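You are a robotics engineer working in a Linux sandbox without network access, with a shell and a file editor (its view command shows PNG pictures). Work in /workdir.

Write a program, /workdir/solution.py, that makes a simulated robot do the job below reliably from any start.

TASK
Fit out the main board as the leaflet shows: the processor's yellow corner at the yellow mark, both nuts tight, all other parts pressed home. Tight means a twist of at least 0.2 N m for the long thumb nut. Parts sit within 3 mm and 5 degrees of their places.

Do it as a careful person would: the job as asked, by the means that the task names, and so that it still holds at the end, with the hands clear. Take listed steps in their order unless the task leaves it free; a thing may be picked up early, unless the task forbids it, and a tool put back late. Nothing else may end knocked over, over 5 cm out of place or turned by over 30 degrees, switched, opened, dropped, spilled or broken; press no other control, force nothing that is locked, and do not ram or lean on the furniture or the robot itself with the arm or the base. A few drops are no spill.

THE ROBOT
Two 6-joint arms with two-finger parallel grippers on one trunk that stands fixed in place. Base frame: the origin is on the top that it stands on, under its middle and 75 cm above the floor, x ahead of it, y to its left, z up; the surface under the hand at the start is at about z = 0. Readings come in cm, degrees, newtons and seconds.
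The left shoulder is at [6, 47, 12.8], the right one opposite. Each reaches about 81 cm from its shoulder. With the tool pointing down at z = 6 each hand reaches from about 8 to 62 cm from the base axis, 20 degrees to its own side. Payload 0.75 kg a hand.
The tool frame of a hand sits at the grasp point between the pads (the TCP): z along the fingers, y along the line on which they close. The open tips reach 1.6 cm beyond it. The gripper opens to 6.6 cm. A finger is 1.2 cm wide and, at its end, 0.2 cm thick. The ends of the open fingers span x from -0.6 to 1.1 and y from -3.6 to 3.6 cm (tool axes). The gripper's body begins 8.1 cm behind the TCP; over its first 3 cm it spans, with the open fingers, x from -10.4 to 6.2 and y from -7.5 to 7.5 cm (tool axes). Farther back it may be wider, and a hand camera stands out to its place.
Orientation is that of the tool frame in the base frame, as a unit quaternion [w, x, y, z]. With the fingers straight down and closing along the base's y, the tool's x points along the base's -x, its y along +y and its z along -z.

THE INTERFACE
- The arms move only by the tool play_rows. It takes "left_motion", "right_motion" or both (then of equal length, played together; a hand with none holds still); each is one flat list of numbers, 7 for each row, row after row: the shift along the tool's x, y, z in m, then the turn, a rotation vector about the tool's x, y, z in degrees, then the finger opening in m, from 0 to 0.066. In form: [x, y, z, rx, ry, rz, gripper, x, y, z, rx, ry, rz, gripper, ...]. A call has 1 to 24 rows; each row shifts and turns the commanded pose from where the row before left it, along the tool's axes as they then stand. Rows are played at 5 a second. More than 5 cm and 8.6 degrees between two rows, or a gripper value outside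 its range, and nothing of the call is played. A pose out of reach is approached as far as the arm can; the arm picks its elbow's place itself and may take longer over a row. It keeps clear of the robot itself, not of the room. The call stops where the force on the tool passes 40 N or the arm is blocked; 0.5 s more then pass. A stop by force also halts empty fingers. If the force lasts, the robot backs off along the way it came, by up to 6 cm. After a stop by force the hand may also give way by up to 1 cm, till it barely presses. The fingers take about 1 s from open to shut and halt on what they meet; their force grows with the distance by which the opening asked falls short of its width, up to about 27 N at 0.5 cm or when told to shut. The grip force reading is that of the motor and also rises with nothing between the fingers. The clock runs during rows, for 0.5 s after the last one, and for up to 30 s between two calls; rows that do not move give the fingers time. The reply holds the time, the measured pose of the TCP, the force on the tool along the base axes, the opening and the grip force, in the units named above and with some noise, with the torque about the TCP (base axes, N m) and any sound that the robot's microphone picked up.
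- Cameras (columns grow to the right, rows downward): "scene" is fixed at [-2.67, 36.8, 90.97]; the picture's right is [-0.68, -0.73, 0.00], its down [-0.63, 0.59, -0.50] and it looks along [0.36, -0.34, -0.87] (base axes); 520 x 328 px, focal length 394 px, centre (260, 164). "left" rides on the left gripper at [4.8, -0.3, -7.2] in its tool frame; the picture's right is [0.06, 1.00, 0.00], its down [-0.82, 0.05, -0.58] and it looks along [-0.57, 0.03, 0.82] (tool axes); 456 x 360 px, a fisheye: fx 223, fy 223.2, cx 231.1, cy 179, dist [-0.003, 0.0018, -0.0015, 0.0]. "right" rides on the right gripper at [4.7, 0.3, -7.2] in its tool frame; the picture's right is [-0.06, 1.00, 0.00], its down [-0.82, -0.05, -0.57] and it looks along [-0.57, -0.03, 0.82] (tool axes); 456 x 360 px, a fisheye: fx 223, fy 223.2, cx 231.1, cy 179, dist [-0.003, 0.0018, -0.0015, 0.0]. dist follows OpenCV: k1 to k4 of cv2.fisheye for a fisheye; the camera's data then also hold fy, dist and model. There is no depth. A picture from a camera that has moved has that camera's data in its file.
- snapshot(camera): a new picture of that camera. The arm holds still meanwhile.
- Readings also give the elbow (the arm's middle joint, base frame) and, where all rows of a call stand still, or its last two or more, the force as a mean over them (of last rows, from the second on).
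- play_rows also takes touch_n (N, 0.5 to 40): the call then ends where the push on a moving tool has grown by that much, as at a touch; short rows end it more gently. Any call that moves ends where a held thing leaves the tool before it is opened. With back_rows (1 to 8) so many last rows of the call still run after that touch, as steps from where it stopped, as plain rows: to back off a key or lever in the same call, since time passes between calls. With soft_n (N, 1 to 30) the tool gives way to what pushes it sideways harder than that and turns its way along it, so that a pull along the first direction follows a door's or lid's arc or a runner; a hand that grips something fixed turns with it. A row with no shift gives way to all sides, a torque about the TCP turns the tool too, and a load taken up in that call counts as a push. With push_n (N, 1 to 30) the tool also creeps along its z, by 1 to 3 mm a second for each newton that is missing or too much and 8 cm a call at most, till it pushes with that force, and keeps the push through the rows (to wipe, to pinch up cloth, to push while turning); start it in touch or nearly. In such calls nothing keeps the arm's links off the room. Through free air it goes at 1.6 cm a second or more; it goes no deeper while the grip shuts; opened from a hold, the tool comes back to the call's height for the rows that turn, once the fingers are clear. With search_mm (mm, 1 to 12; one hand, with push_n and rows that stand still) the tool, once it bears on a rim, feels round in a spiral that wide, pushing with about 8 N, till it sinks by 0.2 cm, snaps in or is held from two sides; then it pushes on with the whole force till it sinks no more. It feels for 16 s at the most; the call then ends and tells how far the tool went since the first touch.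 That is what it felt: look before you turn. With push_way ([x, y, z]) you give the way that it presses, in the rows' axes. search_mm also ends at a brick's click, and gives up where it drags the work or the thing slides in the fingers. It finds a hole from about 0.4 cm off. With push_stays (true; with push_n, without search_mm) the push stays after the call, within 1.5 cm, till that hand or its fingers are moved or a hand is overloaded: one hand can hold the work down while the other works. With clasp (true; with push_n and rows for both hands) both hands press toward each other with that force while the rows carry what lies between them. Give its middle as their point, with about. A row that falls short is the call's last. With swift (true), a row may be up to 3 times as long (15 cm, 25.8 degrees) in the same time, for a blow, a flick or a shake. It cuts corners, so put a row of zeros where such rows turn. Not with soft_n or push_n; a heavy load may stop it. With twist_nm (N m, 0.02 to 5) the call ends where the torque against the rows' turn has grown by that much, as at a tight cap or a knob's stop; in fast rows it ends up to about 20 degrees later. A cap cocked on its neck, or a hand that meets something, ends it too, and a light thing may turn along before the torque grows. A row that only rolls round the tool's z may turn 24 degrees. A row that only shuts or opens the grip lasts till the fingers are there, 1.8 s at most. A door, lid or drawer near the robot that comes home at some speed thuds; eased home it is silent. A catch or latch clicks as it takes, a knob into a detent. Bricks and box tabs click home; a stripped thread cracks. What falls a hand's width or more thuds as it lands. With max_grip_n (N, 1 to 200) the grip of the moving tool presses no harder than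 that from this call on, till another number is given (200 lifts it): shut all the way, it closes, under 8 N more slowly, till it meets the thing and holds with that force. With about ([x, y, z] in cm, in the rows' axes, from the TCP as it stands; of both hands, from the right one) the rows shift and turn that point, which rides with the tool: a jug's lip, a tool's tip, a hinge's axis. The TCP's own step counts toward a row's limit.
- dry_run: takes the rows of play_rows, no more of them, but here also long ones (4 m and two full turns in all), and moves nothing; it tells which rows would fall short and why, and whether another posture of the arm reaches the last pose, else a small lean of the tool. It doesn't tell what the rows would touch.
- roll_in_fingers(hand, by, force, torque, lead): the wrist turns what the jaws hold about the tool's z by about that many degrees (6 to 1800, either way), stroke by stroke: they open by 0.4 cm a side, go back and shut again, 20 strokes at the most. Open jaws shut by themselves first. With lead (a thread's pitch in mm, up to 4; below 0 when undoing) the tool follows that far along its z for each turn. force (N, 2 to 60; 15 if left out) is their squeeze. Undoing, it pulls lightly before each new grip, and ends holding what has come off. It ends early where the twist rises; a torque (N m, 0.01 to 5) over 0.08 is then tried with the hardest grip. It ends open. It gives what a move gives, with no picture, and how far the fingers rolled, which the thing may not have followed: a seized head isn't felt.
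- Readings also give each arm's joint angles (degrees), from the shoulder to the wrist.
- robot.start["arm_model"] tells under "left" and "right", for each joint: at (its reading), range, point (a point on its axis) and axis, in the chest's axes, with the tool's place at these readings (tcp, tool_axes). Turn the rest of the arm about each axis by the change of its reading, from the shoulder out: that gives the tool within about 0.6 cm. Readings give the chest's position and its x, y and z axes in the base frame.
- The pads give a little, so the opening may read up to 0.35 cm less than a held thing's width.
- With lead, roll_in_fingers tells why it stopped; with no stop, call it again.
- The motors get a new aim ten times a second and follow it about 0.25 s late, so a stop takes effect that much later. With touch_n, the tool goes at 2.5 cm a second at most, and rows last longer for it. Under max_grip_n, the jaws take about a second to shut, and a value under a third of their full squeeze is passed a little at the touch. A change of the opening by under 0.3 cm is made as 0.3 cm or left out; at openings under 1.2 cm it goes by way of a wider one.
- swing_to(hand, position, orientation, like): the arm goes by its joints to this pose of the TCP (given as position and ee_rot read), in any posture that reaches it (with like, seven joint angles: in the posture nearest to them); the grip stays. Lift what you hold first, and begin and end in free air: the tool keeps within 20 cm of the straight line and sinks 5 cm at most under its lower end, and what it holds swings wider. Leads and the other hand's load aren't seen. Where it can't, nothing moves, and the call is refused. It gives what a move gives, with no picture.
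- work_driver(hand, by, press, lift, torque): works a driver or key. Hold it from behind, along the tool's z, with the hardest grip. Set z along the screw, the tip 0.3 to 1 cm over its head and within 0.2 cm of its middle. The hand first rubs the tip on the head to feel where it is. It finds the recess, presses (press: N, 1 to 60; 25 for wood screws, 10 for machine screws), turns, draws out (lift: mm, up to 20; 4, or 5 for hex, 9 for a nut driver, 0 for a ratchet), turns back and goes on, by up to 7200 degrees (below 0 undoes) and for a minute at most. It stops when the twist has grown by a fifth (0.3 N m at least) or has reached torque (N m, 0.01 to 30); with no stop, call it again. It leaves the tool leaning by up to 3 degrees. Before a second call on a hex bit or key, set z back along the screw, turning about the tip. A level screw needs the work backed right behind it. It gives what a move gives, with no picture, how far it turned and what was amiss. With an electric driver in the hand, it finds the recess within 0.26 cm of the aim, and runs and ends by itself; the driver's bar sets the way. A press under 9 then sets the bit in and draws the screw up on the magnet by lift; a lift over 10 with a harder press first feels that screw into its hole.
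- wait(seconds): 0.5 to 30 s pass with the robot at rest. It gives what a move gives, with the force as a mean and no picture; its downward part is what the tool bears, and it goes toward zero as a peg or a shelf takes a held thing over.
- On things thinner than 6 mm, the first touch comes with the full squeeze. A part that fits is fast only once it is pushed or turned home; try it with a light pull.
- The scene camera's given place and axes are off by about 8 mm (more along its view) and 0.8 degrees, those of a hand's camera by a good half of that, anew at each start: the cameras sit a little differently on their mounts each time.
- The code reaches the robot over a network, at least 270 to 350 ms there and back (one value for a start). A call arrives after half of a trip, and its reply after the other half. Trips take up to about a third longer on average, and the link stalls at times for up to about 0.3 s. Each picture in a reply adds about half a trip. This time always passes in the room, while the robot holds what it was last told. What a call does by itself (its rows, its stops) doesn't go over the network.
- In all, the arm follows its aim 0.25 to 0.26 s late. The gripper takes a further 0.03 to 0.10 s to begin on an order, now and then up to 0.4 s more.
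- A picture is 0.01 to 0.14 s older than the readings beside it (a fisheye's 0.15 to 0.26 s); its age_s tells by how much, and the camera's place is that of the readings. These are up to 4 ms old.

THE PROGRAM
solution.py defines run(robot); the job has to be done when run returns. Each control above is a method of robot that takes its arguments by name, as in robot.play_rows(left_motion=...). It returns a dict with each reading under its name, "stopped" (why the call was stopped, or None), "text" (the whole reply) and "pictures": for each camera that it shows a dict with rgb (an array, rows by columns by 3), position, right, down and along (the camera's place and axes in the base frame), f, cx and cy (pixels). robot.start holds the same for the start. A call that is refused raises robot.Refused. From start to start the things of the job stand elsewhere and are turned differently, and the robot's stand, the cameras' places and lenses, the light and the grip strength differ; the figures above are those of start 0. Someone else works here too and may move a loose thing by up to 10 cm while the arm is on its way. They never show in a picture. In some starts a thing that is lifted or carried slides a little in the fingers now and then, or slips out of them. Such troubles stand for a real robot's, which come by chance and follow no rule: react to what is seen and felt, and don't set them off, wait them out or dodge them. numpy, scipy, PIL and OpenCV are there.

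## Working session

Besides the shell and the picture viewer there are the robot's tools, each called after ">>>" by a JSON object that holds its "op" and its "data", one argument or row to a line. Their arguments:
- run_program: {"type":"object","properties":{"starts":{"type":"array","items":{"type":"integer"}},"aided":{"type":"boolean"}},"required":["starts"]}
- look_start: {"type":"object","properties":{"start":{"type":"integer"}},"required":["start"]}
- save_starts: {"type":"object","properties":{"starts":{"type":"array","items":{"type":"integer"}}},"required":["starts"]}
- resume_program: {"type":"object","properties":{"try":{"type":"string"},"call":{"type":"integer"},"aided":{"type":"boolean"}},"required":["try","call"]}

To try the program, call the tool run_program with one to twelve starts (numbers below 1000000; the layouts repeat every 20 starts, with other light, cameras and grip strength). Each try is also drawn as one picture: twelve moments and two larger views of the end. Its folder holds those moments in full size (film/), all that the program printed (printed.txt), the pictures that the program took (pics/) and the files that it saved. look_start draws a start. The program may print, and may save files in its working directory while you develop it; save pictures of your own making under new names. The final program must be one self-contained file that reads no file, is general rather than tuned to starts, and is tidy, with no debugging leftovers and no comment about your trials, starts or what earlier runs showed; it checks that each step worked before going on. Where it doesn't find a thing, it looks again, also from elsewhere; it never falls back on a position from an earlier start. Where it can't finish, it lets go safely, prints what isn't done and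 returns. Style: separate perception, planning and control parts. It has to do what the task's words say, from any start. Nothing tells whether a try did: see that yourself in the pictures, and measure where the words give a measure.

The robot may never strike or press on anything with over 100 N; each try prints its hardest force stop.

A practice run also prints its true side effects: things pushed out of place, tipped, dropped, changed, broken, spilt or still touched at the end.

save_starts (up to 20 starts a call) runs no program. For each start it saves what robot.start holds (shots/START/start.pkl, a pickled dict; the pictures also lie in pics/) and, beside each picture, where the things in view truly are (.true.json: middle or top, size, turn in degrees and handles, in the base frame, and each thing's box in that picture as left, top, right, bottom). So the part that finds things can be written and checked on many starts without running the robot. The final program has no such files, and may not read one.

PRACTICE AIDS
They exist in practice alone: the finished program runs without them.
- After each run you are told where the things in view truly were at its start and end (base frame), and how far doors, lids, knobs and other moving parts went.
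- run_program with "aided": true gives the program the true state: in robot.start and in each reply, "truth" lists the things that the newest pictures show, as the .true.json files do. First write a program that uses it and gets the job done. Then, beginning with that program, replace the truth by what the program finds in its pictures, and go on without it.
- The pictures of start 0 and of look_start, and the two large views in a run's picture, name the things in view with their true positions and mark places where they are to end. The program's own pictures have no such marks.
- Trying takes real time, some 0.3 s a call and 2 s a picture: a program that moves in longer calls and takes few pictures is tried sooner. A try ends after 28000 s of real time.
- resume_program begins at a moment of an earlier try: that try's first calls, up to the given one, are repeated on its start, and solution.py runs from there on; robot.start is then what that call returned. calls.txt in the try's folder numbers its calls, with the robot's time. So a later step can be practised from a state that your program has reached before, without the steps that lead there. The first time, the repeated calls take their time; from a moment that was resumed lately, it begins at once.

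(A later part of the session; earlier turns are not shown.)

```bash
cd /workdir; cat src/l_plan.py; sed -n 45,76p src/k_grasps.py
```

```text
# ======================================================================================
# Planning: from where a part lies to its seat
# ======================================================================================


def free_spots(room, radius):
    """Level, open places to set a part down on: the best one of each of a few zones."""
    heights, step = room.levels[0, ::5, ::5], 5 * CELL
    x, y = np.meshgrid(*(CORNER[k] + step * np.arange(heights.shape[k]) for k in (0, 1)), indexing="ij")

    def highest(image, reach):
        return cv2.dilate(image, cv2.getStructuringElement(cv2.MORPH_ELLIPSE, (2 * round(reach / step) + 1,) * 2))

    tops = room.levels[3, ::5, ::5]
    level = (highest(tops, radius + 0.5) + highest(-heights, radius + 1.0) < 0.05) & (heights < MAT_TOP + 0.05)
    crowd = sum(np.clip(highest(tops, reach) - heights - 0.5 * (reach - 2), 0, 3) / reach for reach in (2.5, 4, 6, 9))
    spots = []
    for x0, y0 in ((-20, 0), (-17, 20), (-17, -20), (2, 24), (2, -24)):
        score = np.where(level, crowd + 0.04 * np.hypot(x - x0, y - y0), np.inf)
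        best = np.unravel_index(score.argmin(), score.shape)
        spots += [np.array([x[best], y[best], heights[best]])] if score[best] < 2 else []
    return spots


def laying_site(eyes, room, hold):
    """A pose in which the held part, just as it hangs from a hand that points down, touches open ground."""
    kind, sites = hold.part.kind, []
    for spot, yaw in itertools.product(free_spots(room, 0), range(0, 360, 45)):
        M = hold.carried(pose(turn(Z, yaw) @ DOWN))
        sites.append(shift(spot - [*apply(M, kind.middle())[:2], apply(M, kind.solid.corners)[:, 2].min()]) @ M)
    if not sites:
        raise Trouble("there is no open ground")
    tools = hold.tool_for(np.array(sites))
    margins = eyes.calibration.chains[hold.side].margin(eyes.posture(hold.side, tools))
    gaps = np.minimum(room.hand_gap(tools, hold.grasp.openings()[0]), [room.gap(apply(M, kind.solid.points), 4).min() for M in sites])
    return sites[np.argmax(gaps + 0.02 * np.minimum(margins, 15) - 10 * (margins < 3))]


@dataclass
class Move:
    """What to do next: the action, the pose of the part for it, and the hand and grasp that take it there or over."""
    cost: float
    action: str
    site: np.ndarray
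    side: str
    grasp: Grasps


class Planner:
    """Finds the cheapest way to a part's seat: straight there, or with changes of grasp on the table or between the hands."""

    STAGING, HANDOVER, SHOVING = 2.0, 3.0, 3.0

    def __init__(self, eyes, scene, part, seat, rng, setbacks):
        self.eyes, self.kind, self.room, self.rng, self.setbacks = eyes, part.kind, Room(scene, part), rng, setbacks
        self.seat, self.symmetries, self.grasps = seat, part.kind.symmetries(), grasps_of(part.kind)
        self.own = {side: self.grasps.costs + self.whim(len(self.grasps)) for side in SIDES}
        self.values = {side: self.own[side] + self.seat_costs(side, self.grasps).min(0) for side in SIDES}
        self.stages, self.takers = [], None

    def whim(self, count):
        """Random extra costs, so that a new attempt need not repeat a failed one."""
        return self.rng.uniform(0, 0.4 * self.setbacks, count)

    def site_costs(self, side, sites, grasps, scant=False):
        """What it costs to grip or let go at sites that are tilted alike, by site, symmetry and grasp.

        scant: the fingers open less, and the margins round the hand shrink."""
        turned, up, chain = grasps.turned(self.symmetries), sites[0][2, :3], self.eyes.calibration.chains[side]
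        costs = np.full((len(sites), len(turned)), np.inf)
        askew = 0.72 if len(sites) == 1 else 0.14 if self.kind.rolls() else 0.25
        usable = np.flatnonzero((turned.poses[:, :3, 2] @ up < -0.45) & (np.abs(turned.poses[:, :3, 1] @ up) < askew))
        usable = usable[slips_off(self.kind, turned[usable], up)] if len(usable) else usable
        tools = np.asarray(sites)[:, None] @ turned.poses[usable]
        margin = np.minimum(*(chain.margin(self.eyes.posture(side, shift(height * Z) @ tools)) for height in (0, 3)))
        i, j = np.nonzero(margin > 1)
        gap = self.room.hand_gap(tools[i, j], turned.openings(SCANT if scant else LEEWAY)[usable[j]], -scant)
        i, j, gap = i[gap > 0], j[gap > 0], gap[gap > 0]
        gap = np.minimum(gap, self.room.hand_gap(tools[i, j], turned.widths[usable[j]], -scant))
        cramped = self.room.hand_gap(tools[i, j], turned.openings()[usable[j]], 1) < 0
        lean = np.arccos(-tools[i, j, 2, 2].clip(-1, 1)) ** 2 + 4 * tools[i, j, 2, 1] ** 2
        cost = 1.5 * np.exp(-margin[i, j] / 7) + 0.8 * (1 - gap / 0.2).clip(0) + 0.7 * cramped + 0.4 * lean
        costs[i, usable[j]] = np.where(gap > 0, cost, np.inf)
        return costs.reshape(len(sites), len(self.symmetries), len(grasps))

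    def eased_costs(self, side, sites, grasps, ways):
        """The least cost over several ways: how far above the site, whether with scant room, and what that adds."""
        return np.min([self.site_costs(side, shift(lift * Z) @ sites, grasps, scant) + extra for lift, scant, extra in ways], axis=0)

    def seat_costs(self, side, grasps):
        """What it costs to put the part in, by symmetry and grasp. Pressing does the last of the way."""
        lean = np.degrees(np.arccos(-grasps.poses[:, 2, 2].clip(-1, 1)))
        tips = grasps.poses[:, :3, :3] @ TIP + grasps.poses[:, :3, 3]
        costs = 1.0 * (lean / 45) ** 2 + 0.3 * np.linalg.norm(tips[:, :2], axis=1) + 4 * grasps.poses[:, 2, 1] ** 2
        if self.kind is NUT:
            costs = np.where((lean < 8) & (grasps.widths > 2), costs, np.inf)
        ways = [(0, False, 0), (0.25, False, 0.4)]
        if len(grasps) == 1:
            ways.append((0.6 if self.kind is PROCESSOR else 0.3, True, 1))
        return costs + self.eased_costs(side, [self.seat], grasps, ways)[0]

    def meetings(self, side, givers):
        """Costs of handing the part over in the air, by giver and taker; and for a single giver its poses, by taker."""
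        takers, first = self.takers, SIDES.index(side)
        cosine = givers.poses[:, :3, 2] @ takers.poses[:, :3, 2].T
        costs, sites = np.full(cosine.shape, np.inf), np.zeros((len(takers), 4, 4))
        i, j = np.nonzero((cosine < 0.3) & (cosine > -0.6) & slips_off(self.kind, givers, -givers.poses[:, :3, 2])[:, None])
        gap = np.concatenate([hands_gap(givers[i[k:k + 2000]], takers[j[k:k + 2000]]) for k in range(0, len(i), 2000)] + [[]])
        i, j, gap = i[gap > 0.1], j[gap > 0.1], gap[gap > 0.1]
        a, b = givers.poses[i, :3, 2], takers.poses[j, :3, 2]
        up, left = -unit(a + b), unit(b - a) * (1 - 2 * first)
        axes = np.stack([np.cross(left, up), left, up], 1)
        for pitch, roll in itertools.product((0, -25), (0, -18, 18)):
            M = np.tile(np.eye(4), (len(i), 1, 1))
            M[:, :3, :3] = turn(Y, pitch) @ turn(X, roll) @ axes
            M[:, :3, 3] = np.array([28, 0, 19]) - M[:, :3, :3] @ self.kind.middle()
            M = self.eyes.calibration.base() @ M
            margin = np.minimum(*(self.eyes.calibration.chains[s].margin(self.eyes.posture(s, M @ G))
                                  for s, G in ((side, givers.poses[i]), (other(side), takers.poses[j]))))
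            cost = np.where(margin > 10, self.HANDOVER + 3 * np.exp(-margin / 10) + (1 - gap / 0.8).clip(0), np.inf)
            better = cost < costs[i, j]
            costs[i[better], j[better]], sites[j[better]] = cost[better], M[better]
        return costs, sites

    def widen(self):
        """Takes changes of grasp into the reckoning, if they are not yet in it."""
        if self.takers is not None:
            return
        kind, grasps = self.kind, self.grasps
        spots = free_spots(self.room, np.linalg.norm(kind.solid.high - kind.middle()))
        for rest in kind.rests if spots else []:
            sites = np.array([shift(spot) @ pose(turn(Z, yaw)) @ rest for spot in spots
                              for yaw in range(0, 360 // (kind.turns if abs(rest[2, 2]) > 0.99 else 1), 45)])
            self.stages.append((sites, self.STAGING + (0.15 / kind.firmness(rest[:3, :3])) ** 2 * (not kind.rolls()), None))
        tables = [{side: self.site_costs(side, sites, grasps).min(1) for side in SIDES} for sites, _, _ in self.stages]
        firm = (np.abs(grasps.poses[:, :3, 2]).max(1) > 0.99) & (kind is not PROCESSOR)
        self.taking = np.flatnonzero(firm & slips_off(kind, grasps, -grasps.poses[:, :3, 2]) & (grasps.costs < 1.5))
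        some = self.symmetries[::max(1, kind.turns // 4)]
        self.takers, self.taking = grasps[self.taking].turned(some), np.tile(self.taking, len(some))
        pairs = {side: self.meetings(side, grasps)[0] if len(self.takers) else np.zeros((len(grasps), 0)) for side in SIDES}
        for _ in range(3):
            self.stages = [(sites, cost, np.min([(table[s] + self.values[s]).min(1) for s in SIDES], axis=0))
                           for (sites, cost, _), table in zip(self.stages, tables)]
            for side in SIDES:
                ways = [(table[side] + onward[:, None]).min(0) + cost for (_, cost, onward), table in zip(self.stages, tables)]
                ways.append((pairs[side] + self.values[other(side)][self.taking]).min(1, initial=np.inf))
                self.values[side] = np.minimum(self.values[side], self.own[side] + np.min(ways, axis=0))

    def best(self, moves, good):
        """The cheapest of the moves that a function lists, looking at changes of grasp only if none is good."""
        move = min(moves(), key=lambda m: m.cost)
        if move.cost > good and self.takers is None:
            self.widen()
            move = min(moves(), key=lambda m: m.cost)
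        return move if np.isfinite(move.cost) else None

    def pick(self, site):
        """How to take up the part where it lies."""
        tables = {side: self.eased_costs(side, [site], self.grasps, [(0, False, 0), (0, True, 2.5)])[0] for side in SIDES}

        def moves():
            for side in SIDES:
                total = tables[side] + self.values[side]
                s, g = np.unravel_index(total.argmin(), total.shape)
                yield Move(total[s, g], "pick", site @ self.symmetries[s], side, self.grasps[[g]])

        return self.best(moves, 5.0)

    def shove(self, site):
        """How to drag the part, with the shut fingertips on its top, toward a place where it can be picked up."""
        kind, room, middle = self.kind, self.room, apply(site, self.kind.middle())
        steps = np.array([length * turn(Z, degrees) @ X for degrees in range(0, 360, 20) for length in (2, 3.5, 5)])
        outline, flat = looks_of(kind).outline + kind.middle(), settled(kind, site, room.levels[0])[0]
        sweeps = apply(site, outline) + (steps[:, None] * np.linspace(0.1, 1, 10)[:, None])[:, :, None]
        hindrance = (-room.gap(sweeps, 0)).clip(0).max(2).mean(1)
        ends = np.array([shift(step - room.gap(apply(flat, outline) + step, 0).min() * Z) @ flat for step in steps])
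        self.widen()
        picks = np.min([(self.site_costs(side, ends, self.grasps).min(1) + self.values[side]).min(1) for side in SIDES], axis=0)
        costs = self.SHOVING + np.minimum(picks, 15) + 4 * hindrance + 2 * ends[:, 2, 3] + 0.2 * np.linalg.norm(steps, axis=1) + self.whim(len(steps))
        tops, size = raise_heights(np.zeros(CELLS, np.float32), kind.solid, site), kind.solid.high - kind.solid.low
        spots = middle + np.outer([0, -0.25, 0.25], site[:3, size.argmax()] * size.max())
        spots[:, 2] = cv2.dilate(tops, np.ones((7, 7)))[cell_of(spots)]
        pushes = touches(spots, range(0, 360, 30), (0, -20, 20, -40, 40), 0.0)
        pushes.poses, pushes.costs = inv(site) @ pushes.poses, 0.1 * pushes.costs + np.repeat([0, 0.5, 0.5] + self.whim(3), 60)
        sites = np.array([site] + [shift(step) @ site for step in steps])
        reach = np.array([self.site_costs(side, sites, pushes, True)[:, 0] for side in SIDES])
        total = reach[:, :1] + reach[:, 1:] + costs[:, None] + pushes.costs
        s, k, t = np.unravel_index(total.argmin(), total.shape)
        self.setbacks += 4
        return Move(total[s, k, t], "shove", sites[k + 1], SIDES[s], pushes[[t]]) if np.isfinite(total[s, k, t]) else None

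    def fetch(self, site):
        """How to get at the part where it lies: by picking it up or, if that is hard, by dragging it first."""
        move = self.pick(site)
        if move is not None and move.cost < 9.3:
            return move
        return min(filter(None, (move, self.shove(site))), key=lambda m: m.cost, default=None)

    def fasten(self):
        """How to reach the part in its seat: round a nut's head, or with both fingertips spread along the top of any other."""
        kind, size = self.kind, self.kind.solid.high - self.kind.solid.low
        yaws = 90 * (size[0] > size[1] + 0.1) + np.arange(0, 360, 15 if kind.rolls() else 360 // max(kind.turns, 2))
        if kind is NUT:
            ways = touches([NUT_GRIP * Z], yaws, [0], 2.4)
        else:
            ways = touches([kind.solid.high[2] * Z], yaws, (0, -15, 15, -30, 30), np.clip(size[:2].max() - 1.0, 0, 5.4))
        costs = np.array([self.site_costs(side, [self.seat], ways, kind is not NUT)[0, 0] for side in SIDES]) + ways.costs
        s, t = np.unravel_index(costs.argmin(), costs.shape)
        return Move(costs[s, t], "fasten", self.seat, SIDES[s], ways[[t]]) if np.isfinite(costs[s, t]) else None

    def onward(self, side, grasp, misses):
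        """What to do with the part when it is held so, and has missed its seat so often."""
        def moves():
            costs = self.seat_costs(side, grasp)[:, 0] + misses ** 2
            yield Move(costs.min(), "seat", self.seat @ self.symmetries[costs.argmin()], side, grasp)
            for sites, cost, values in self.stages:
                ways = [(0, False, 0), (0.3, False, 0.7), (0.9, True, 4)]
                total = self.eased_costs(side, sites, grasp, ways)[..., 0] + np.minimum(values, 30)[:, None] + cost
                k, s = np.unravel_index(total.argmin(), total.shape)
                yield Move(total[k, s], "stage", sites[k] @ self.symmetries[s], side, grasp)
            if self.takers is not None and len(self.takers):
                costs, sites = self.meetings(side, grasp)
                total = costs[0] + self.values[other(side)][self.taking]
                k = total.argmin()
                yield Move(total[k], "hand over", sites[k], other(side), self.takers[[k]])

        return self.best(moves, 4.5)
@functools.cache
def grasps_of(kind):
    """The ways to hold a kind of part. A round one is held firmly only where it is met well inside the pads."""
    rows = []
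    for (middle, axis, width), sign, degrees, bite in itertools.product(kind.grips, (-1, 1), range(0, 360, 15), (-0.3, 0, 0.25, 0.55, 0.9)):
        along = turn(axis, degrees) @ (Y if abs(axis[2]) > 0.9 else -Z)
        R = np.c_[np.cross(sign * axis, along), sign * axis, along]
        rows.append((pose(R, middle + bite * along - R @ TIP), width))
    poses, widths = (np.array(column) for column in zip(*rows))
    contact = pad_contact(kind.solid, poses, widths)
    firm = pad_contact(kind.solid, poses, widths, PAD[PAD[:, 2] < TIP[2] - 0.15], 0.01) if kind.rolls() else contact
    free = (clearances(kind.solid, skin(poses, widths + 0.2)) - 0.6 * (HAND_GRADES == 5)).min(1) > 0.07
    return Grasps(poses, widths, 0.25 / (firm + 0.1))[free & (contact > 0.07)]


def touches(points, yaws, leans, width):
    """Ways to set the fingertips down on one of some points, with the hand turned and leaning by some angles."""
    poses = []
    for point, yaw, lean in itertools.product(points, yaws, leans):
        R = turn(Z, yaw) @ DOWN @ turn(Y, lean)
        poses.append(pose(R, point - R @ (TIP - 0.5 * np.sign(R[2, 0].round(3)) * X)))
    return Grasps(np.array(poses), np.full(len(poses), width), 20 * (1 + np.array(poses)[:, 2, 2]))


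def slips_off(kind, grasps, ways):
    """Whether the opened fingers come off the part without touching it, along the given ways in its frame."""
    points = skin(grasps.poses, grasps.openings())[:, NEAR_TIPS]
    ways = np.broadcast_to(ways, (len(grasps), 3))[:, None]
    return np.min([clearances(kind.solid, points + d * ways).min(1) for d in (0.25, 0.5, 0.8, 1.2, 1.8, 2.6)], axis=0) > 0.12


def hand_balls(grasps):
```

```bash
cd /workdir; wc -l src/*; cat src/s_fitting.py
```

```text
   196 src/a_geometry.py
   215 src/b_models.py
    93 src/c_kinematics.py
   174 src/d_camera.py
   272 src/e_calibration.py
   136 src/f_scene.py
   385 src/g_finding.py
   140 src/h_tracking.py
   113 src/j_room.py
   118 src/k_grasps.py
   227 src/l_plan.py
   117 src/p_arm.py
   198 src/q_worker.py
   168 src/r_skills.py
   203 src/s_fitting.py
   110 src/t_job.py
  2865 total
# ======================================================================================
# Control: putting the parts in
# ======================================================================================

# The nut's head has eight flats, and the fingers hold best across two of them; across corners they stand wider apart.
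NUT_OPENING, ON_FLATS, FACET = 3.3, 2.28, np.pi / 4

# Torques as read, in N m: a nut that runs free, one that has come down, one on which the fingers slip, and a tight one.
FREE, SEATED, SLIPPING, TIGHT = 0.17, 0.2, 0.27, 0.32

# Tries at a socket: the turn in degrees, the spiral's radius and the force. A round part's turn is not known so well.
TRIES = [(0, 0.22, 3), (0, 0.34, 5)]
ROUND_TRIES = [(0, 0.22, 4), (6, 0.3, 4), (-6, 0.3, 4), (0, 0.34, 5)]


class Fitter(Hands):
    """Lays, presses and screws parts into their seats."""

    def offset(self, site):
        """Where the held part's foot is, counted from its seat."""
        return self.hold.carried(self.tool(self.hold.side))[:3, 3] - site[:3, 3]

    def line_up(self, site, height):
        """Lowers the held part till its foot is centred at a height over its seat."""
        hold = self.hold
        self.approach(hold.side, hold.tool_for(site), (height + 0.5, height))
        for _ in range(3):
            if np.linalg.norm(self.offset(site)[:2]) > 0.05:
                self.trim(hold.side, hold.grasp.poses[0], site)

    def lay_in(self, site):
        """Lowers a loose-fitting part between its guides, as far as the fingers can go."""
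        hold, lowest = self.hold, self.lowest_lift(site)
        for _ in range(3):
            self.line_up(site, max(hold.part.kind.entry, lowest) + 0.2)
            self.approach(hold.side, hold.tool_for(site), (lowest,))
            if self.offset(site)[2] < lowest + 0.2 and np.linalg.norm(self.offset(site)[:2]) < 0.15:
                return

    def wriggle(self, site, radius, force):
        """Lets the held part bear lightly on its socket's rim, while the wrist leads its foot round in a spiral."""
        hold = self.hold
        arm, share = self.arms[hold.side], np.linspace(0, 1, 73)[1:]
        heights = np.interp(share, (0, 0.1), (self.offset(site)[2], min(hold.part.kind.entry - 0.05, self.offset(site)[2])))
        radii = np.interp(share, (0.15, 0.25, 0.88, 1), (0, 0.05, radius, 0))
        places = site[:2, 3] + radii[:, None] * np.c_[np.cos(28 * share), np.sin(28 * share)]
        postures = self.eyes.posture(hold.side, np.array([shift(height * Z) for height in heights]) @ hold.tool_for(site))
        postures = self.steer(hold.side, postures, inv(hold.grasp.poses[0])[:3, 3], places)
        if not arm.follow(postures + np.outer(np.interp(share, (0.1, 0.25), (0, force)), arm.give(1)), 0.1, free=False):
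            raise Trouble("the hand was stopped")

    def is_in(self, site):
        """Looks whether the held part stands upright in its socket, or on its stud."""
        clear, offset, part = self.see_held(), self.offset(site), self.hold.part
        height = part.kind.entry - (0.15 if part.kind is NUT else 0.3)
        return clear and offset[2] < height and np.linalg.norm(offset[:2]) < 0.3 and part.pose[2, 2] > 0.98

    def press(self, side, target, forces):
        """Pushes the tool down toward a pose, harder step by step till it snaps or gets there, and takes up its sideways drift."""
        arm, drift = self.arms[side], np.zeros(3)
        for force in forces:
            if not arm.snapped and apply(self.tool(side), TIP)[2] > apply(target, TIP)[2] + 0.05:
                arm.bear(self.eyes.posture(side, shift(-drift) @ target), force)
                drift += np.clip(apply(self.tool(side), TIP) - apply(target, TIP), -0.3, 0.3) * [1, 1, 0]

    def feel_in(self, site):
        """Feels the held part into its socket and pushes it on; tells whether it may be let go."""
        hold = self.hold
        kind, arm = hold.part.kind, self.arms[hold.side]
        arm.snapped = False
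        for attempt, (yaw, radius, force) in enumerate(ROUND_TRIES if kind is BEEPER else TRIES):
            turned, target = site @ pose(turn(Z, yaw)), hold.tool_for(site)
            if attempt:
                self.rise(hold.side, 1.2)
                if not self.see_held() or has_strayed(hold.tool_for(site), target):
                    return False
            self.line_up(turned, kind.entry + 0.3)
            self.wriggle(turned, radius, force)
            if self.offset(site)[2] < kind.entry - 0.1 and np.linalg.norm(self.offset(site)[:2]) < 0.38:
                self.press(hold.side, hold.tool_for(turned), kind.forces)
            if arm.snapped or ((hold.part.misses or not kind.snaps()) and kind is not BEEPER and self.is_in(site)):
                return True
            if self.offset(site)[2] < 0.2 or np.linalg.norm(self.offset(site)[:2]) > 0.38:
                return False
        if kind is BEEPER:
            hold.weigh_rolls(0.5 * (np.minimum(ROLLS, 90 - ROLLS) < 15))
        return False

    def put_in(self, site):
        hold = self.hold
        side, part = hold.side, hold.part
        part.hints["seat"] = site
        if part.kind is NUT:
            site = self.wound_back(site)
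        if not self.hover_over(site, part.kind.entry + 1.5):
            return
        if part.kind is PROCESSOR:
            self.lay_in(site)
        elif not self.feel_in(site):
            hold.miss()
            raise Trouble("the part did not go into its socket")
        if part.kind is NUT:
            self.screw_on(side, part, site)
        else:
            self.release()
        self.withdraw(side, part, site)

    def withdraw(self, side, part, site):
        """Takes the hand off a part at its seat and checks on the part; one that has snapped in and not popped out again is home."""
        self.rise(side, HOVER)
        if self.arms[side].snapped and part.kind.snaps():
            part.pose, part.fast, part.sure = site, True, True
        else:
            self.see_resting(side, part)

    def fasten(self, part, move):
        """Screws or presses home a part that stands loose in its socket."""
        side, arm, target = move.side, self.arms[move.side], move.site @ move.grasp.poses[0]
        arm.opening, arm.snapped = NUT_OPENING if part.kind is NUT else move.grasp.widths[0], False
        self.travel(side, self.eyes.posture(side, shift(HOVER * Z) @ target))
        self.see_resting(side, part)
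        part.doubt()
        if part.kind is NUT:
            self.approach(side, target, (2.0, 1.0, 0.3))
            self.screw_on(side, part, move.site)
        else:
            height = part.pose[2, 3] - move.site[2, 3]
            self.approach(side, target, (height + 0.7, height + 0.15))
            self.trim(side, shift(-TIP), target @ shift(TIP))
            self.press(side, target, part.kind.forces + (part.kind.forces[-1] + 5,))
        self.withdraw(side, part, move.site)

    def straddle(self, side, site):
        """Sets the open fingers round the nut's head, with their tips just above the heat sink."""
        for _ in range(6):
            tips = self.tool(side) @ shift(TIP)
            goal = pose(between(tips[:3, 2], -Z) @ tips[:3, :3], site[:3, 3] + NUT_GRIP * Z)
            error = difference(tips, goal)
            if np.linalg.norm(error[:2]) > 0.5:
                self.rise(side, 2.0)
                self.approach(side, goal @ shift(-TIP), (1.6, 0.6))
            elif abs(error[2]) > 0.5 or np.linalg.norm(error[3:]) > 0.035:
                self.glide(side, goal @ shift(-TIP), 0.4)
            elif abs(error[2]) > 0.2:
                self.trim(side, shift(-TIP), goal, (2, 3, 4))
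            else:
                return

    def wound_back(self, site):
        """The held nut's seat, turned so that the wrist has most of a stroke before it."""
        side = self.hold.side
        roll = self.eyes.posture(side, self.hold.tool_for(site))[5]
        return site @ pose(turn(Z, np.degrees(roll - self.arms[side].chain.low[5] - 0.6)))

    def orbit(self, side, site, end, point=TIP):
        """Postures that turn the last joint to an angle, while a point of the tool stays over the site."""
        q = self.arms[side].q
        return self.steer(side, np.linspace(q, np.r_[q[:5], end], 2 + int(abs(end - q[5]) / 0.14)), point, site[:2, 3])

    def tighten(self, side, site):
        """Turns the gripped nut on in small steps, since a stop on torque springs back; tells whether it bears the full twist."""
        arm, torques, widths = self.arms[side], [], []
        while len(torques) < 12 and arm.q[5] < arm.chain.high[5] - 0.12 and arm.width > 1.9:
            if not arm.play([arm.neutral(self.orbit(side, site, arm.q[5] + 0.1)[-1])], 3):
                break
            torques, widths = torques + [arm.torque()], widths + [arm.width]
            if torques[-1] > TIGHT or (len(torques) > 2 and min(torques[-3:]) > SLIPPING):
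                return arm.width > 1.9
            if len(torques) > 2 and max(torques[-3:]) < FREE and np.ptp(widths[-3:]) < 0.04:
                break
        return False

    def start_thread(self, site):
        """Presses the held nut on its stud and gives it its first turn."""
        side, pivot = self.hold.side, apply(self.hold.carried(np.eye(4)), 2.0 * Z)
        arm, self.hold = self.arms[side], None
        arm.twist(self.orbit(side, site, arm.chain.high[5] - 0.15, pivot) + arm.give(6), SEATED)

    def screw_on(self, side, part, site):
        """Turns a nut, which the hand holds or straddles, stroke by stroke till it is tight."""
        arm, maybe_down = self.arms[side], self.hold is None
        part.pose = site
        part.doubt()
        if self.hold:
            self.start_thread(site)
        for _ in range(14):
            flat = arm.q[5] + FACET / 2 * (arm.width > ON_FLATS)
            if arm.opening != NUT_OPENING:
                arm.opening = NUT_OPENING
                arm.play([arm.neutral(arm.q)], 2)
            self.straddle(side, site)
            arm.unwind(self.orbit(side, site, flat - (flat - arm.chain.low[5] - 0.06) // FACET * FACET), SEATED)
            self.straddle(side, site)
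            arm.opening = 0.0
            if maybe_down:
                arm.grip(0.0)
            else:
                maybe_down = arm.twist(self.orbit(side, site, arm.chain.high[5] - 0.15) + arm.give(2), SEATED) or arm.torque() > FREE
            part.fast = maybe_down and self.tighten(side, site)
            if arm.width < 1.9 or part.fast:
                break
            maybe_down = maybe_down and arm.q[5] > arm.chain.high[5] - 0.45
        arm.grip(NUT_OPENING)
```

```bash
cd /workdir; cat src/t_job.py; cat src/l_plan.py
```

```text
# ======================================================================================
# The job
# ======================================================================================


def is_near(part, seat, aside, above):
    """Whether a part stands the right way round and no farther than that from its seat."""
    offset = part.middle() - apply(seat, part.kind.middle())
    return np.linalg.norm(offset[:2]) < aside and offset[2] < above and \
        any(angle(inv(seat @ S) @ part.pose) < 12 for S in part.kind.symmetries())


def is_home(part, seat):
    if part.kind in (PROCESSOR, SINK):
        return is_near(part, seat, 0.2, 0.2)
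    return part.fast and is_near(part, seat, 0.45, 0.4)


class Job(Fitter):
    """Works through the leaflet."""

    SETBACKS = 20

    def explore(self):
        self.find_kit()
        views = self.survey()
        self.scene.map_ground(views, self.eyes.calibration.base())
        find_several(self.scene, self.scene.parts, views, self.rng)
        for part in self.scene.parts:
            if part.pose is None:
                with contextlib.suppress(Trouble):
                    self.locate(part)

    def bring_home(self, part, seat, setbacks):
        planner, pressed = None, False
        for _ in range(16):
            hold = self.hold
            if hold and hold.doubtful:
                self.inspect()
            if not hold:
                self.locate(part)
                if is_home(part, seat):
                    return
                square_up(self.scene, part)
            planner = planner or Planner(self.eyes, self.scene, part, seat, self.rng, setbacks)
            if hold:
                move = planner.onward(hold.side, hold.grasp, hold.misses)
            elif is_near(part, seat, 0.3, part.kind.entry) and (part.kind is NUT or (part.kind.forces and not pressed)):
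                move, pressed = planner.fasten(), True
            else:
                move = planner.fetch(part.pose)
            if move is None:
                if hold:
                    self.let_go()
                part.sure = False
                raise Trouble("there is no way to its seat")
            if move.action == "pick":
                self.pick(part, move)
            elif move.action == "shove":
                self.shove(part, move)
            elif move.action == "stage":
                self.stage(move.site)
            elif move.action == "hand over":
                self.hand_over(move)
            elif move.action == "seat":
                self.put_in(move.site)
                pressed = False
            else:
                self.fasten(part, move)
        raise Trouble("the part does not get nearer to its seat")

    def persist(self, name, action):
        """Tries an action, which is told the number of setbacks so far, till it works; tells whether it did."""
        for setbacks in range(self.SETBACKS):
            try:
                if setbacks:
                    self.recover()
                action(setbacks)
                return True
            except (Trouble, ValueError, self.robot.Refused) as trouble:
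                print(f"{name}: {trouble}")
        return False

    def install(self, name, kind, seat):
        """Does one step; tells whether it is done."""
        seat = shift(seat)
        part = min((p for p in self.scene.parts if p.kind is kind and p.step is None), key=lambda p: (p.pose is None, not p.sure))
        if self.persist(name, lambda setbacks: self.bring_home(part, seat, setbacks)):
            part.pose, part.step = seat, name
        return part.step is not None

    def stand_clear(self):
        if self.hold:
            self.let_go()
        for side in SIDES:
            self.park(side)

    def work(self):
        """Does the steps in their order, as far as they can be done; gives the names of those that are left."""
        left = list(STEPS)
        if self.persist("looking round", lambda _: self.explore()):
            while left and self.install(*left[0]):
                left.pop(0)
        self.persist("standing clear", lambda _: self.stand_clear())
        return [name for name, _, _ in left]


def run(robot):
    left = Job(robot).work()
    print("Not done: " + ", ".join(left) if left else "All parts are in their seats.")
# ======================================================================================
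# Planning: from where a part lies to its seat
# ======================================================================================


def free_spots(room, radius):
    """Level, open places to set a part down on: the best one of each of a few zones."""
    heights, step = room.levels[0, ::5, ::5], 5 * CELL
    x, y = np.meshgrid(*(CORNER[k] + step * np.arange(heights.shape[k]) for k in (0, 1)), indexing="ij")

    def highest(image, reach):
        return cv2.dilate(image, cv2.getStructuringElement(cv2.MORPH_ELLIPSE, (2 * round(reach / step) + 1,) * 2))

    tops = room.levels[3, ::5, ::5]
    level = (highest(tops, radius + 0.5) + highest(-heights, radius + 1.0) < 0.05) & (heights < MAT_TOP + 0.05)
    crowd = sum(np.clip(highest(tops, reach) - heights - 0.5 * (reach - 2), 0, 3) / reach for reach in (2.5, 4, 6, 9))
    spots = []
    for x0, y0 in ((-20, 0), (-17, 20), (-17, -20), (2, 24), (2, -24)):
        score = np.where(level, crowd + 0.04 * np.hypot(x - x0, y - y0), np.inf)
        best = np.unravel_index(score.argmin(), score.shape)
        spots += [np.array([x[best], y[best], heights[best]])] if score[best] < 2 else []
    return spots


def laying_site(eyes, room, hold):
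    """A pose in which the held part, just as it hangs from a hand that points down, touches open ground."""
    kind, sites = hold.part.kind, []
    for spot, yaw in itertools.product(free_spots(room, 0), range(0, 360, 45)):
        M = hold.carried(pose(turn(Z, yaw) @ DOWN))
        sites.append(shift(spot - [*apply(M, kind.middle())[:2], apply(M, kind.solid.corners)[:, 2].min()]) @ M)
    if not sites:
        raise Trouble("there is no open ground")
    tools = hold.tool_for(np.array(sites))
    margins = eyes.calibration.chains[hold.side].margin(eyes.posture(hold.side, tools))
    gaps = np.minimum(room.hand_gap(tools, hold.grasp.openings()[0]), [room.gap(apply(M, kind.solid.points), 4).min() for M in sites])
    return sites[np.argmax(gaps + 0.02 * np.minimum(margins, 15) - 10 * (margins < 3))]


@dataclass
class Move:
    """What to do next: the action, the pose of the part for it, and the hand and grasp that take it there or over."""
    cost: float
    action: str
    site: np.ndarray
    side: str
    grasp: Grasps


class Planner:
    """Finds the cheapest way to a part's seat: straight there, or with changes of grasp on the table or between the hands."""

    STAGING, HANDOVER, SHOVING = 2.0, 3.0, 3.0

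    def __init__(self, eyes, scene, part, seat, rng, setbacks):
        self.eyes, self.kind, self.room, self.rng, self.setbacks = eyes, part.kind, Room(scene, part), rng, setbacks
        self.seat, self.symmetries, self.grasps = seat, part.kind.symmetries(), grasps_of(part.kind)
        self.own = {side: self.grasps.costs + self.whim(len(self.grasps)) for side in SIDES}
        self.values = {side: self.own[side] + self.seat_costs(side, self.grasps).min(0) for side in SIDES}
        self.stages, self.takers = [], None

    def whim(self, count):
        """Random extra costs, so that a new attempt need not repeat a failed one."""
        return self.rng.uniform(0, 0.4 * self.setbacks, count)

    def site_costs(self, side, sites, grasps, scant=False):
        """What it costs to grip or let go at sites that are tilted alike, by site, symmetry and grasp.

        scant: the fingers open less, and the margins round the hand shrink."""
        turned, up, chain = grasps.turned(self.symmetries), sites[0][2, :3], self.eyes.calibration.chains[side]
        costs = np.full((len(sites), len(turned)), np.inf)
        askew = 0.72 if len(sites) == 1 else 0.14 if self.kind.rolls() else 0.25
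        usable = np.flatnonzero((turned.poses[:, :3, 2] @ up < -0.45) & (np.abs(turned.poses[:, :3, 1] @ up) < askew))
        usable = usable[slips_off(self.kind, turned[usable], up)] if len(usable) else usable
        tools = np.asarray(sites)[:, None] @ turned.poses[usable]
        margin = np.minimum(*(chain.margin(self.eyes.posture(side, shift(height * Z) @ tools)) for height in (0, 3)))
        i, j = np.nonzero(margin > 1)
        gap = self.room.hand_gap(tools[i, j], turned.openings(SCANT if scant else LEEWAY)[usable[j]], -scant)
        i, j, gap = i[gap > 0], j[gap > 0], gap[gap > 0]
        gap = np.minimum(gap, self.room.hand_gap(tools[i, j], turned.widths[usable[j]], -scant))
        cramped = self.room.hand_gap(tools[i, j], turned.openings()[usable[j]], 1) < 0
        lean = np.arccos(-tools[i, j, 2, 2].clip(-1, 1)) ** 2 + 4 * tools[i, j, 2, 1] ** 2
        cost = 1.5 * np.exp(-margin[i, j] / 7) + 0.8 * (1 - gap / 0.2).clip(0) + 0.7 * cramped + 0.4 * lean
        costs[i, usable[j]] = np.where(gap > 0, cost, np.inf)
        return costs.reshape(len(sites), len(self.symmetries), len(grasps))

    def eased_costs(self, side, sites, grasps, ways):
        """The least cost over several ways: how far above the site, whether with scant room, and what that adds."""
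        return np.min([self.site_costs(side, shift(lift * Z) @ sites, grasps, scant) + extra for lift, scant, extra in ways], axis=0)

    def seat_costs(self, side, grasps):
        """What it costs to put the part in, by symmetry and grasp. Pressing does the last of the way."""
        lean = np.degrees(np.arccos(-grasps.poses[:, 2, 2].clip(-1, 1)))
        tips = grasps.poses[:, :3, :3] @ TIP + grasps.poses[:, :3, 3]
        costs = 1.0 * (lean / 45) ** 2 + 0.3 * np.linalg.norm(tips[:, :2], axis=1) + 4 * grasps.poses[:, 2, 1] ** 2
        if self.kind is NUT:
            costs = np.where((lean < 8) & (grasps.widths > 2), costs, np.inf)
        ways = [(0, False, 0), (0.25, False, 0.4)]
        if len(grasps) == 1:
            ways.append((0.6 if self.kind is PROCESSOR else 0.3, True, 1))
        return costs + self.eased_costs(side, [self.seat], grasps, ways)[0]

    def meetings(self, side, givers):
        """Costs of handing the part over in the air, by giver and taker; and for a single giver its poses, by taker."""
        takers, first = self.takers, SIDES.index(side)
        cosine = givers.poses[:, :3, 2] @ takers.poses[:, :3, 2].T
        costs, sites = np.full(cosine.shape, np.inf), np.zeros((len(takers), 4, 4))
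        i, j = np.nonzero((cosine < 0.3) & (cosine > -0.6) & slips_off(self.kind, givers, -givers.poses[:, :3, 2])[:, None])
        gap = np.concatenate([hands_gap(givers[i[k:k + 2000]], takers[j[k:k + 2000]]) for k in range(0, len(i), 2000)] + [[]])
        i, j, gap = i[gap > 0.1], j[gap > 0.1], gap[gap > 0.1]
        a, b = givers.poses[i, :3, 2], takers.poses[j, :3, 2]
        up, left = -unit(a + b), unit(b - a) * (1 - 2 * first)
        axes = np.stack([np.cross(left, up), left, up], 1)
        for pitch, roll in itertools.product((0, -25), (0, -18, 18)):
            M = np.tile(np.eye(4), (len(i), 1, 1))
            M[:, :3, :3] = turn(Y, pitch) @ turn(X, roll) @ axes
            M[:, :3, 3] = np.array([28, 0, 19]) - M[:, :3, :3] @ self.kind.middle()
            M = self.eyes.calibration.base() @ M
            margin = np.minimum(*(self.eyes.calibration.chains[s].margin(self.eyes.posture(s, M @ G))
                                  for s, G in ((side, givers.poses[i]), (other(side), takers.poses[j]))))
            cost = np.where(margin > 10, self.HANDOVER + 3 * np.exp(-margin / 10) + (1 - gap / 0.8).clip(0), np.inf)
            better = cost < costs[i, j]
            costs[i[better], j[better]], sites[j[better]] = cost[better], M[better]
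        return costs, sites

    def widen(self):
        """Takes changes of grasp into the reckoning, if they are not yet in it."""
        if self.takers is not None:
            return
        kind, grasps = self.kind, self.grasps
        spots = free_spots(self.room, np.linalg.norm(kind.solid.high - kind.middle()))
        for rest in kind.rests if spots else []:
            sites = np.array([shift(spot) @ pose(turn(Z, yaw)) @ rest for spot in spots
                              for yaw in range(0, 360 // (kind.turns if abs(rest[2, 2]) > 0.99 else 1), 45)])
            self.stages.append((sites, self.STAGING + (0.15 / kind.firmness(rest[:3, :3])) ** 2 * (not kind.rolls()), None))
        tables = [{side: self.site_costs(side, sites, grasps).min(1) for side in SIDES} for sites, _, _ in self.stages]
        firm = (np.abs(grasps.poses[:, :3, 2]).max(1) > 0.99) & (kind is not PROCESSOR)
        self.taking = np.flatnonzero(firm & slips_off(kind, grasps, -grasps.poses[:, :3, 2]) & (grasps.costs < 1.5))
        some = self.symmetries[::max(1, kind.turns // 4)]
        self.takers, self.taking = grasps[self.taking].turned(some), np.tile(self.taking, len(some))
        pairs = {side: self.meetings(side, grasps)[0] if len(self.takers) else np.zeros((len(grasps), 0)) for side in SIDES}
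        for _ in range(3):
            self.stages = [(sites, cost, np.min([(table[s] + self.values[s]).min(1) for s in SIDES], axis=0))
                           for (sites, cost, _), table in zip(self.stages, tables)]
            for side in SIDES:
                ways = [(table[side] + onward[:, None]).min(0) + cost for (_, cost, onward), table in zip(self.stages, tables)]
                ways.append((pairs[side] + self.values[other(side)][self.taking]).min(1, initial=np.inf))
                self.values[side] = np.minimum(self.values[side], self.own[side] + np.min(ways, axis=0))

    def best(self, moves, good):
        """The cheapest of the moves that a function lists, looking at changes of grasp only if none is good."""
        move = min(moves(), key=lambda m: m.cost)
        if move.cost > good and self.takers is None:
            self.widen()
            move = min(moves(), key=lambda m: m.cost)
        return move if np.isfinite(move.cost) else None

    def pick(self, site):
        """How to take up the part where it lies."""
        tables = {side: self.eased_costs(side, [site], self.grasps, [(0, False, 0), (0, True, 2.5)])[0] for side in SIDES}

        def moves():
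            for side in SIDES:
                total = tables[side] + self.values[side]
                s, g = np.unravel_index(total.argmin(), total.shape)
                yield Move(total[s, g], "pick", site @ self.symmetries[s], side, self.grasps[[g]])

        return self.best(moves, 5.0)

    def shove(self, site):
        """How to drag the part, with the shut fingertips on its top, toward a place where it can be picked up."""
        kind, room, middle = self.kind, self.room, apply(site, self.kind.middle())
        steps = np.array([length * turn(Z, degrees) @ X for degrees in range(0, 360, 20) for length in (2, 3.5, 5)])
        outline, flat = looks_of(kind).outline + kind.middle(), settled(kind, site, room.levels[0])[0]
        sweeps = apply(site, outline) + (steps[:, None] * np.linspace(0.1, 1, 10)[:, None])[:, :, None]
        hindrance = (-room.gap(sweeps, 0)).clip(0).max(2).mean(1)
        ends = np.array([shift(step - room.gap(apply(flat, outline) + step, 0).min() * Z) @ flat for step in steps])
        self.widen()
        picks = np.min([(self.site_costs(side, ends, self.grasps).min(1) + self.values[side]).min(1) for side in SIDES], axis=0)
        costs = self.SHOVING + np.minimum(picks, 15) + 4 * hindrance + 2 * ends[:, 2, 3] + 0.2 * np.linalg.norm(steps, axis=1) + self.whim(len(steps))
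        tops, size = raise_heights(np.zeros(CELLS, np.float32), kind.solid, site), kind.solid.high - kind.solid.low
        spots = middle + np.outer([0, -0.25, 0.25], site[:3, size.argmax()] * size.max())
        spots[:, 2] = cv2.dilate(tops, np.ones((7, 7)))[cell_of(spots)]
        pushes = touches(spots, range(0, 360, 30), (0, -20, 20, -40, 40), 0.0)
        pushes.poses, pushes.costs = inv(site) @ pushes.poses, 0.1 * pushes.costs + np.repeat([0, 0.5, 0.5] + self.whim(3), 60)
        sites = np.array([site] + [shift(step) @ site for step in steps])
        reach = np.array([self.site_costs(side, sites, pushes, True)[:, 0] for side in SIDES])
        total = reach[:, :1] + reach[:, 1:] + costs[:, None] + pushes.costs
        s, k, t = np.unravel_index(total.argmin(), total.shape)
        self.setbacks += 4
        return Move(total[s, k, t], "shove", sites[k + 1], SIDES[s], pushes[[t]]) if np.isfinite(total[s, k, t]) else None

    def fetch(self, site):
        """How to get at the part where it lies: by picking it up or, if that is hard, by dragging it first."""
        move = self.pick(site)
        if move is not None and move.cost < 9.3:
            return move
        return min(filter(None, (move, self.shove(site))), key=lambda m: m.cost, default=None)

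    def fasten(self):
        """How to reach the part in its seat: round a nut's head, or with both fingertips spread along the top of any other."""
        kind, size = self.kind, self.kind.solid.high - self.kind.solid.low
        yaws = 90 * (size[0] > size[1] + 0.1) + np.arange(0, 360, 15 if kind.rolls() else 360 // max(kind.turns, 2))
        if kind is NUT:
            ways = touches([NUT_GRIP * Z], yaws, [0], 2.4)
        else:
            ways = touches([kind.solid.high[2] * Z], yaws, (0, -15, 15, -30, 30), np.clip(size[:2].max() - 1.0, 0, 5.4))
        costs = np.array([self.site_costs(side, [self.seat], ways, kind is not NUT)[0, 0] for side in SIDES]) + ways.costs
        s, t = np.unravel_index(costs.argmin(), costs.shape)
        return Move(costs[s, t], "fasten", self.seat, SIDES[s], ways[[t]]) if np.isfinite(costs[s, t]) else None

    def onward(self, side, grasp, misses):
        """What to do with the part when it is held so, and has missed its seat so often."""
        def moves():
            costs = self.seat_costs(side, grasp)[:, 0] + misses ** 2
            yield Move(costs.min(), "seat", self.seat @ self.symmetries[costs.argmin()], side, grasp)
            for sites, cost, values in self.stages:
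                ways = [(0, False, 0), (0.3, False, 0.7), (0.9, True, 4)]
                total = self.eased_costs(side, sites, grasp, ways)[..., 0] + np.minimum(values, 30)[:, None] + cost
                k, s = np.unravel_index(total.argmin(), total.shape)
                yield Move(total[k, s], "stage", sites[k] @ self.symmetries[s], side, grasp)
            if self.takers is not None and len(self.takers):
                costs, sites = self.meetings(side, grasp)
                total = costs[0] + self.values[other(side)][self.taking]
                k = total.argmin()
                yield Move(total[k], "hand over", sites[k], other(side), self.takers[[k]])

        return self.best(moves, 4.5)
```

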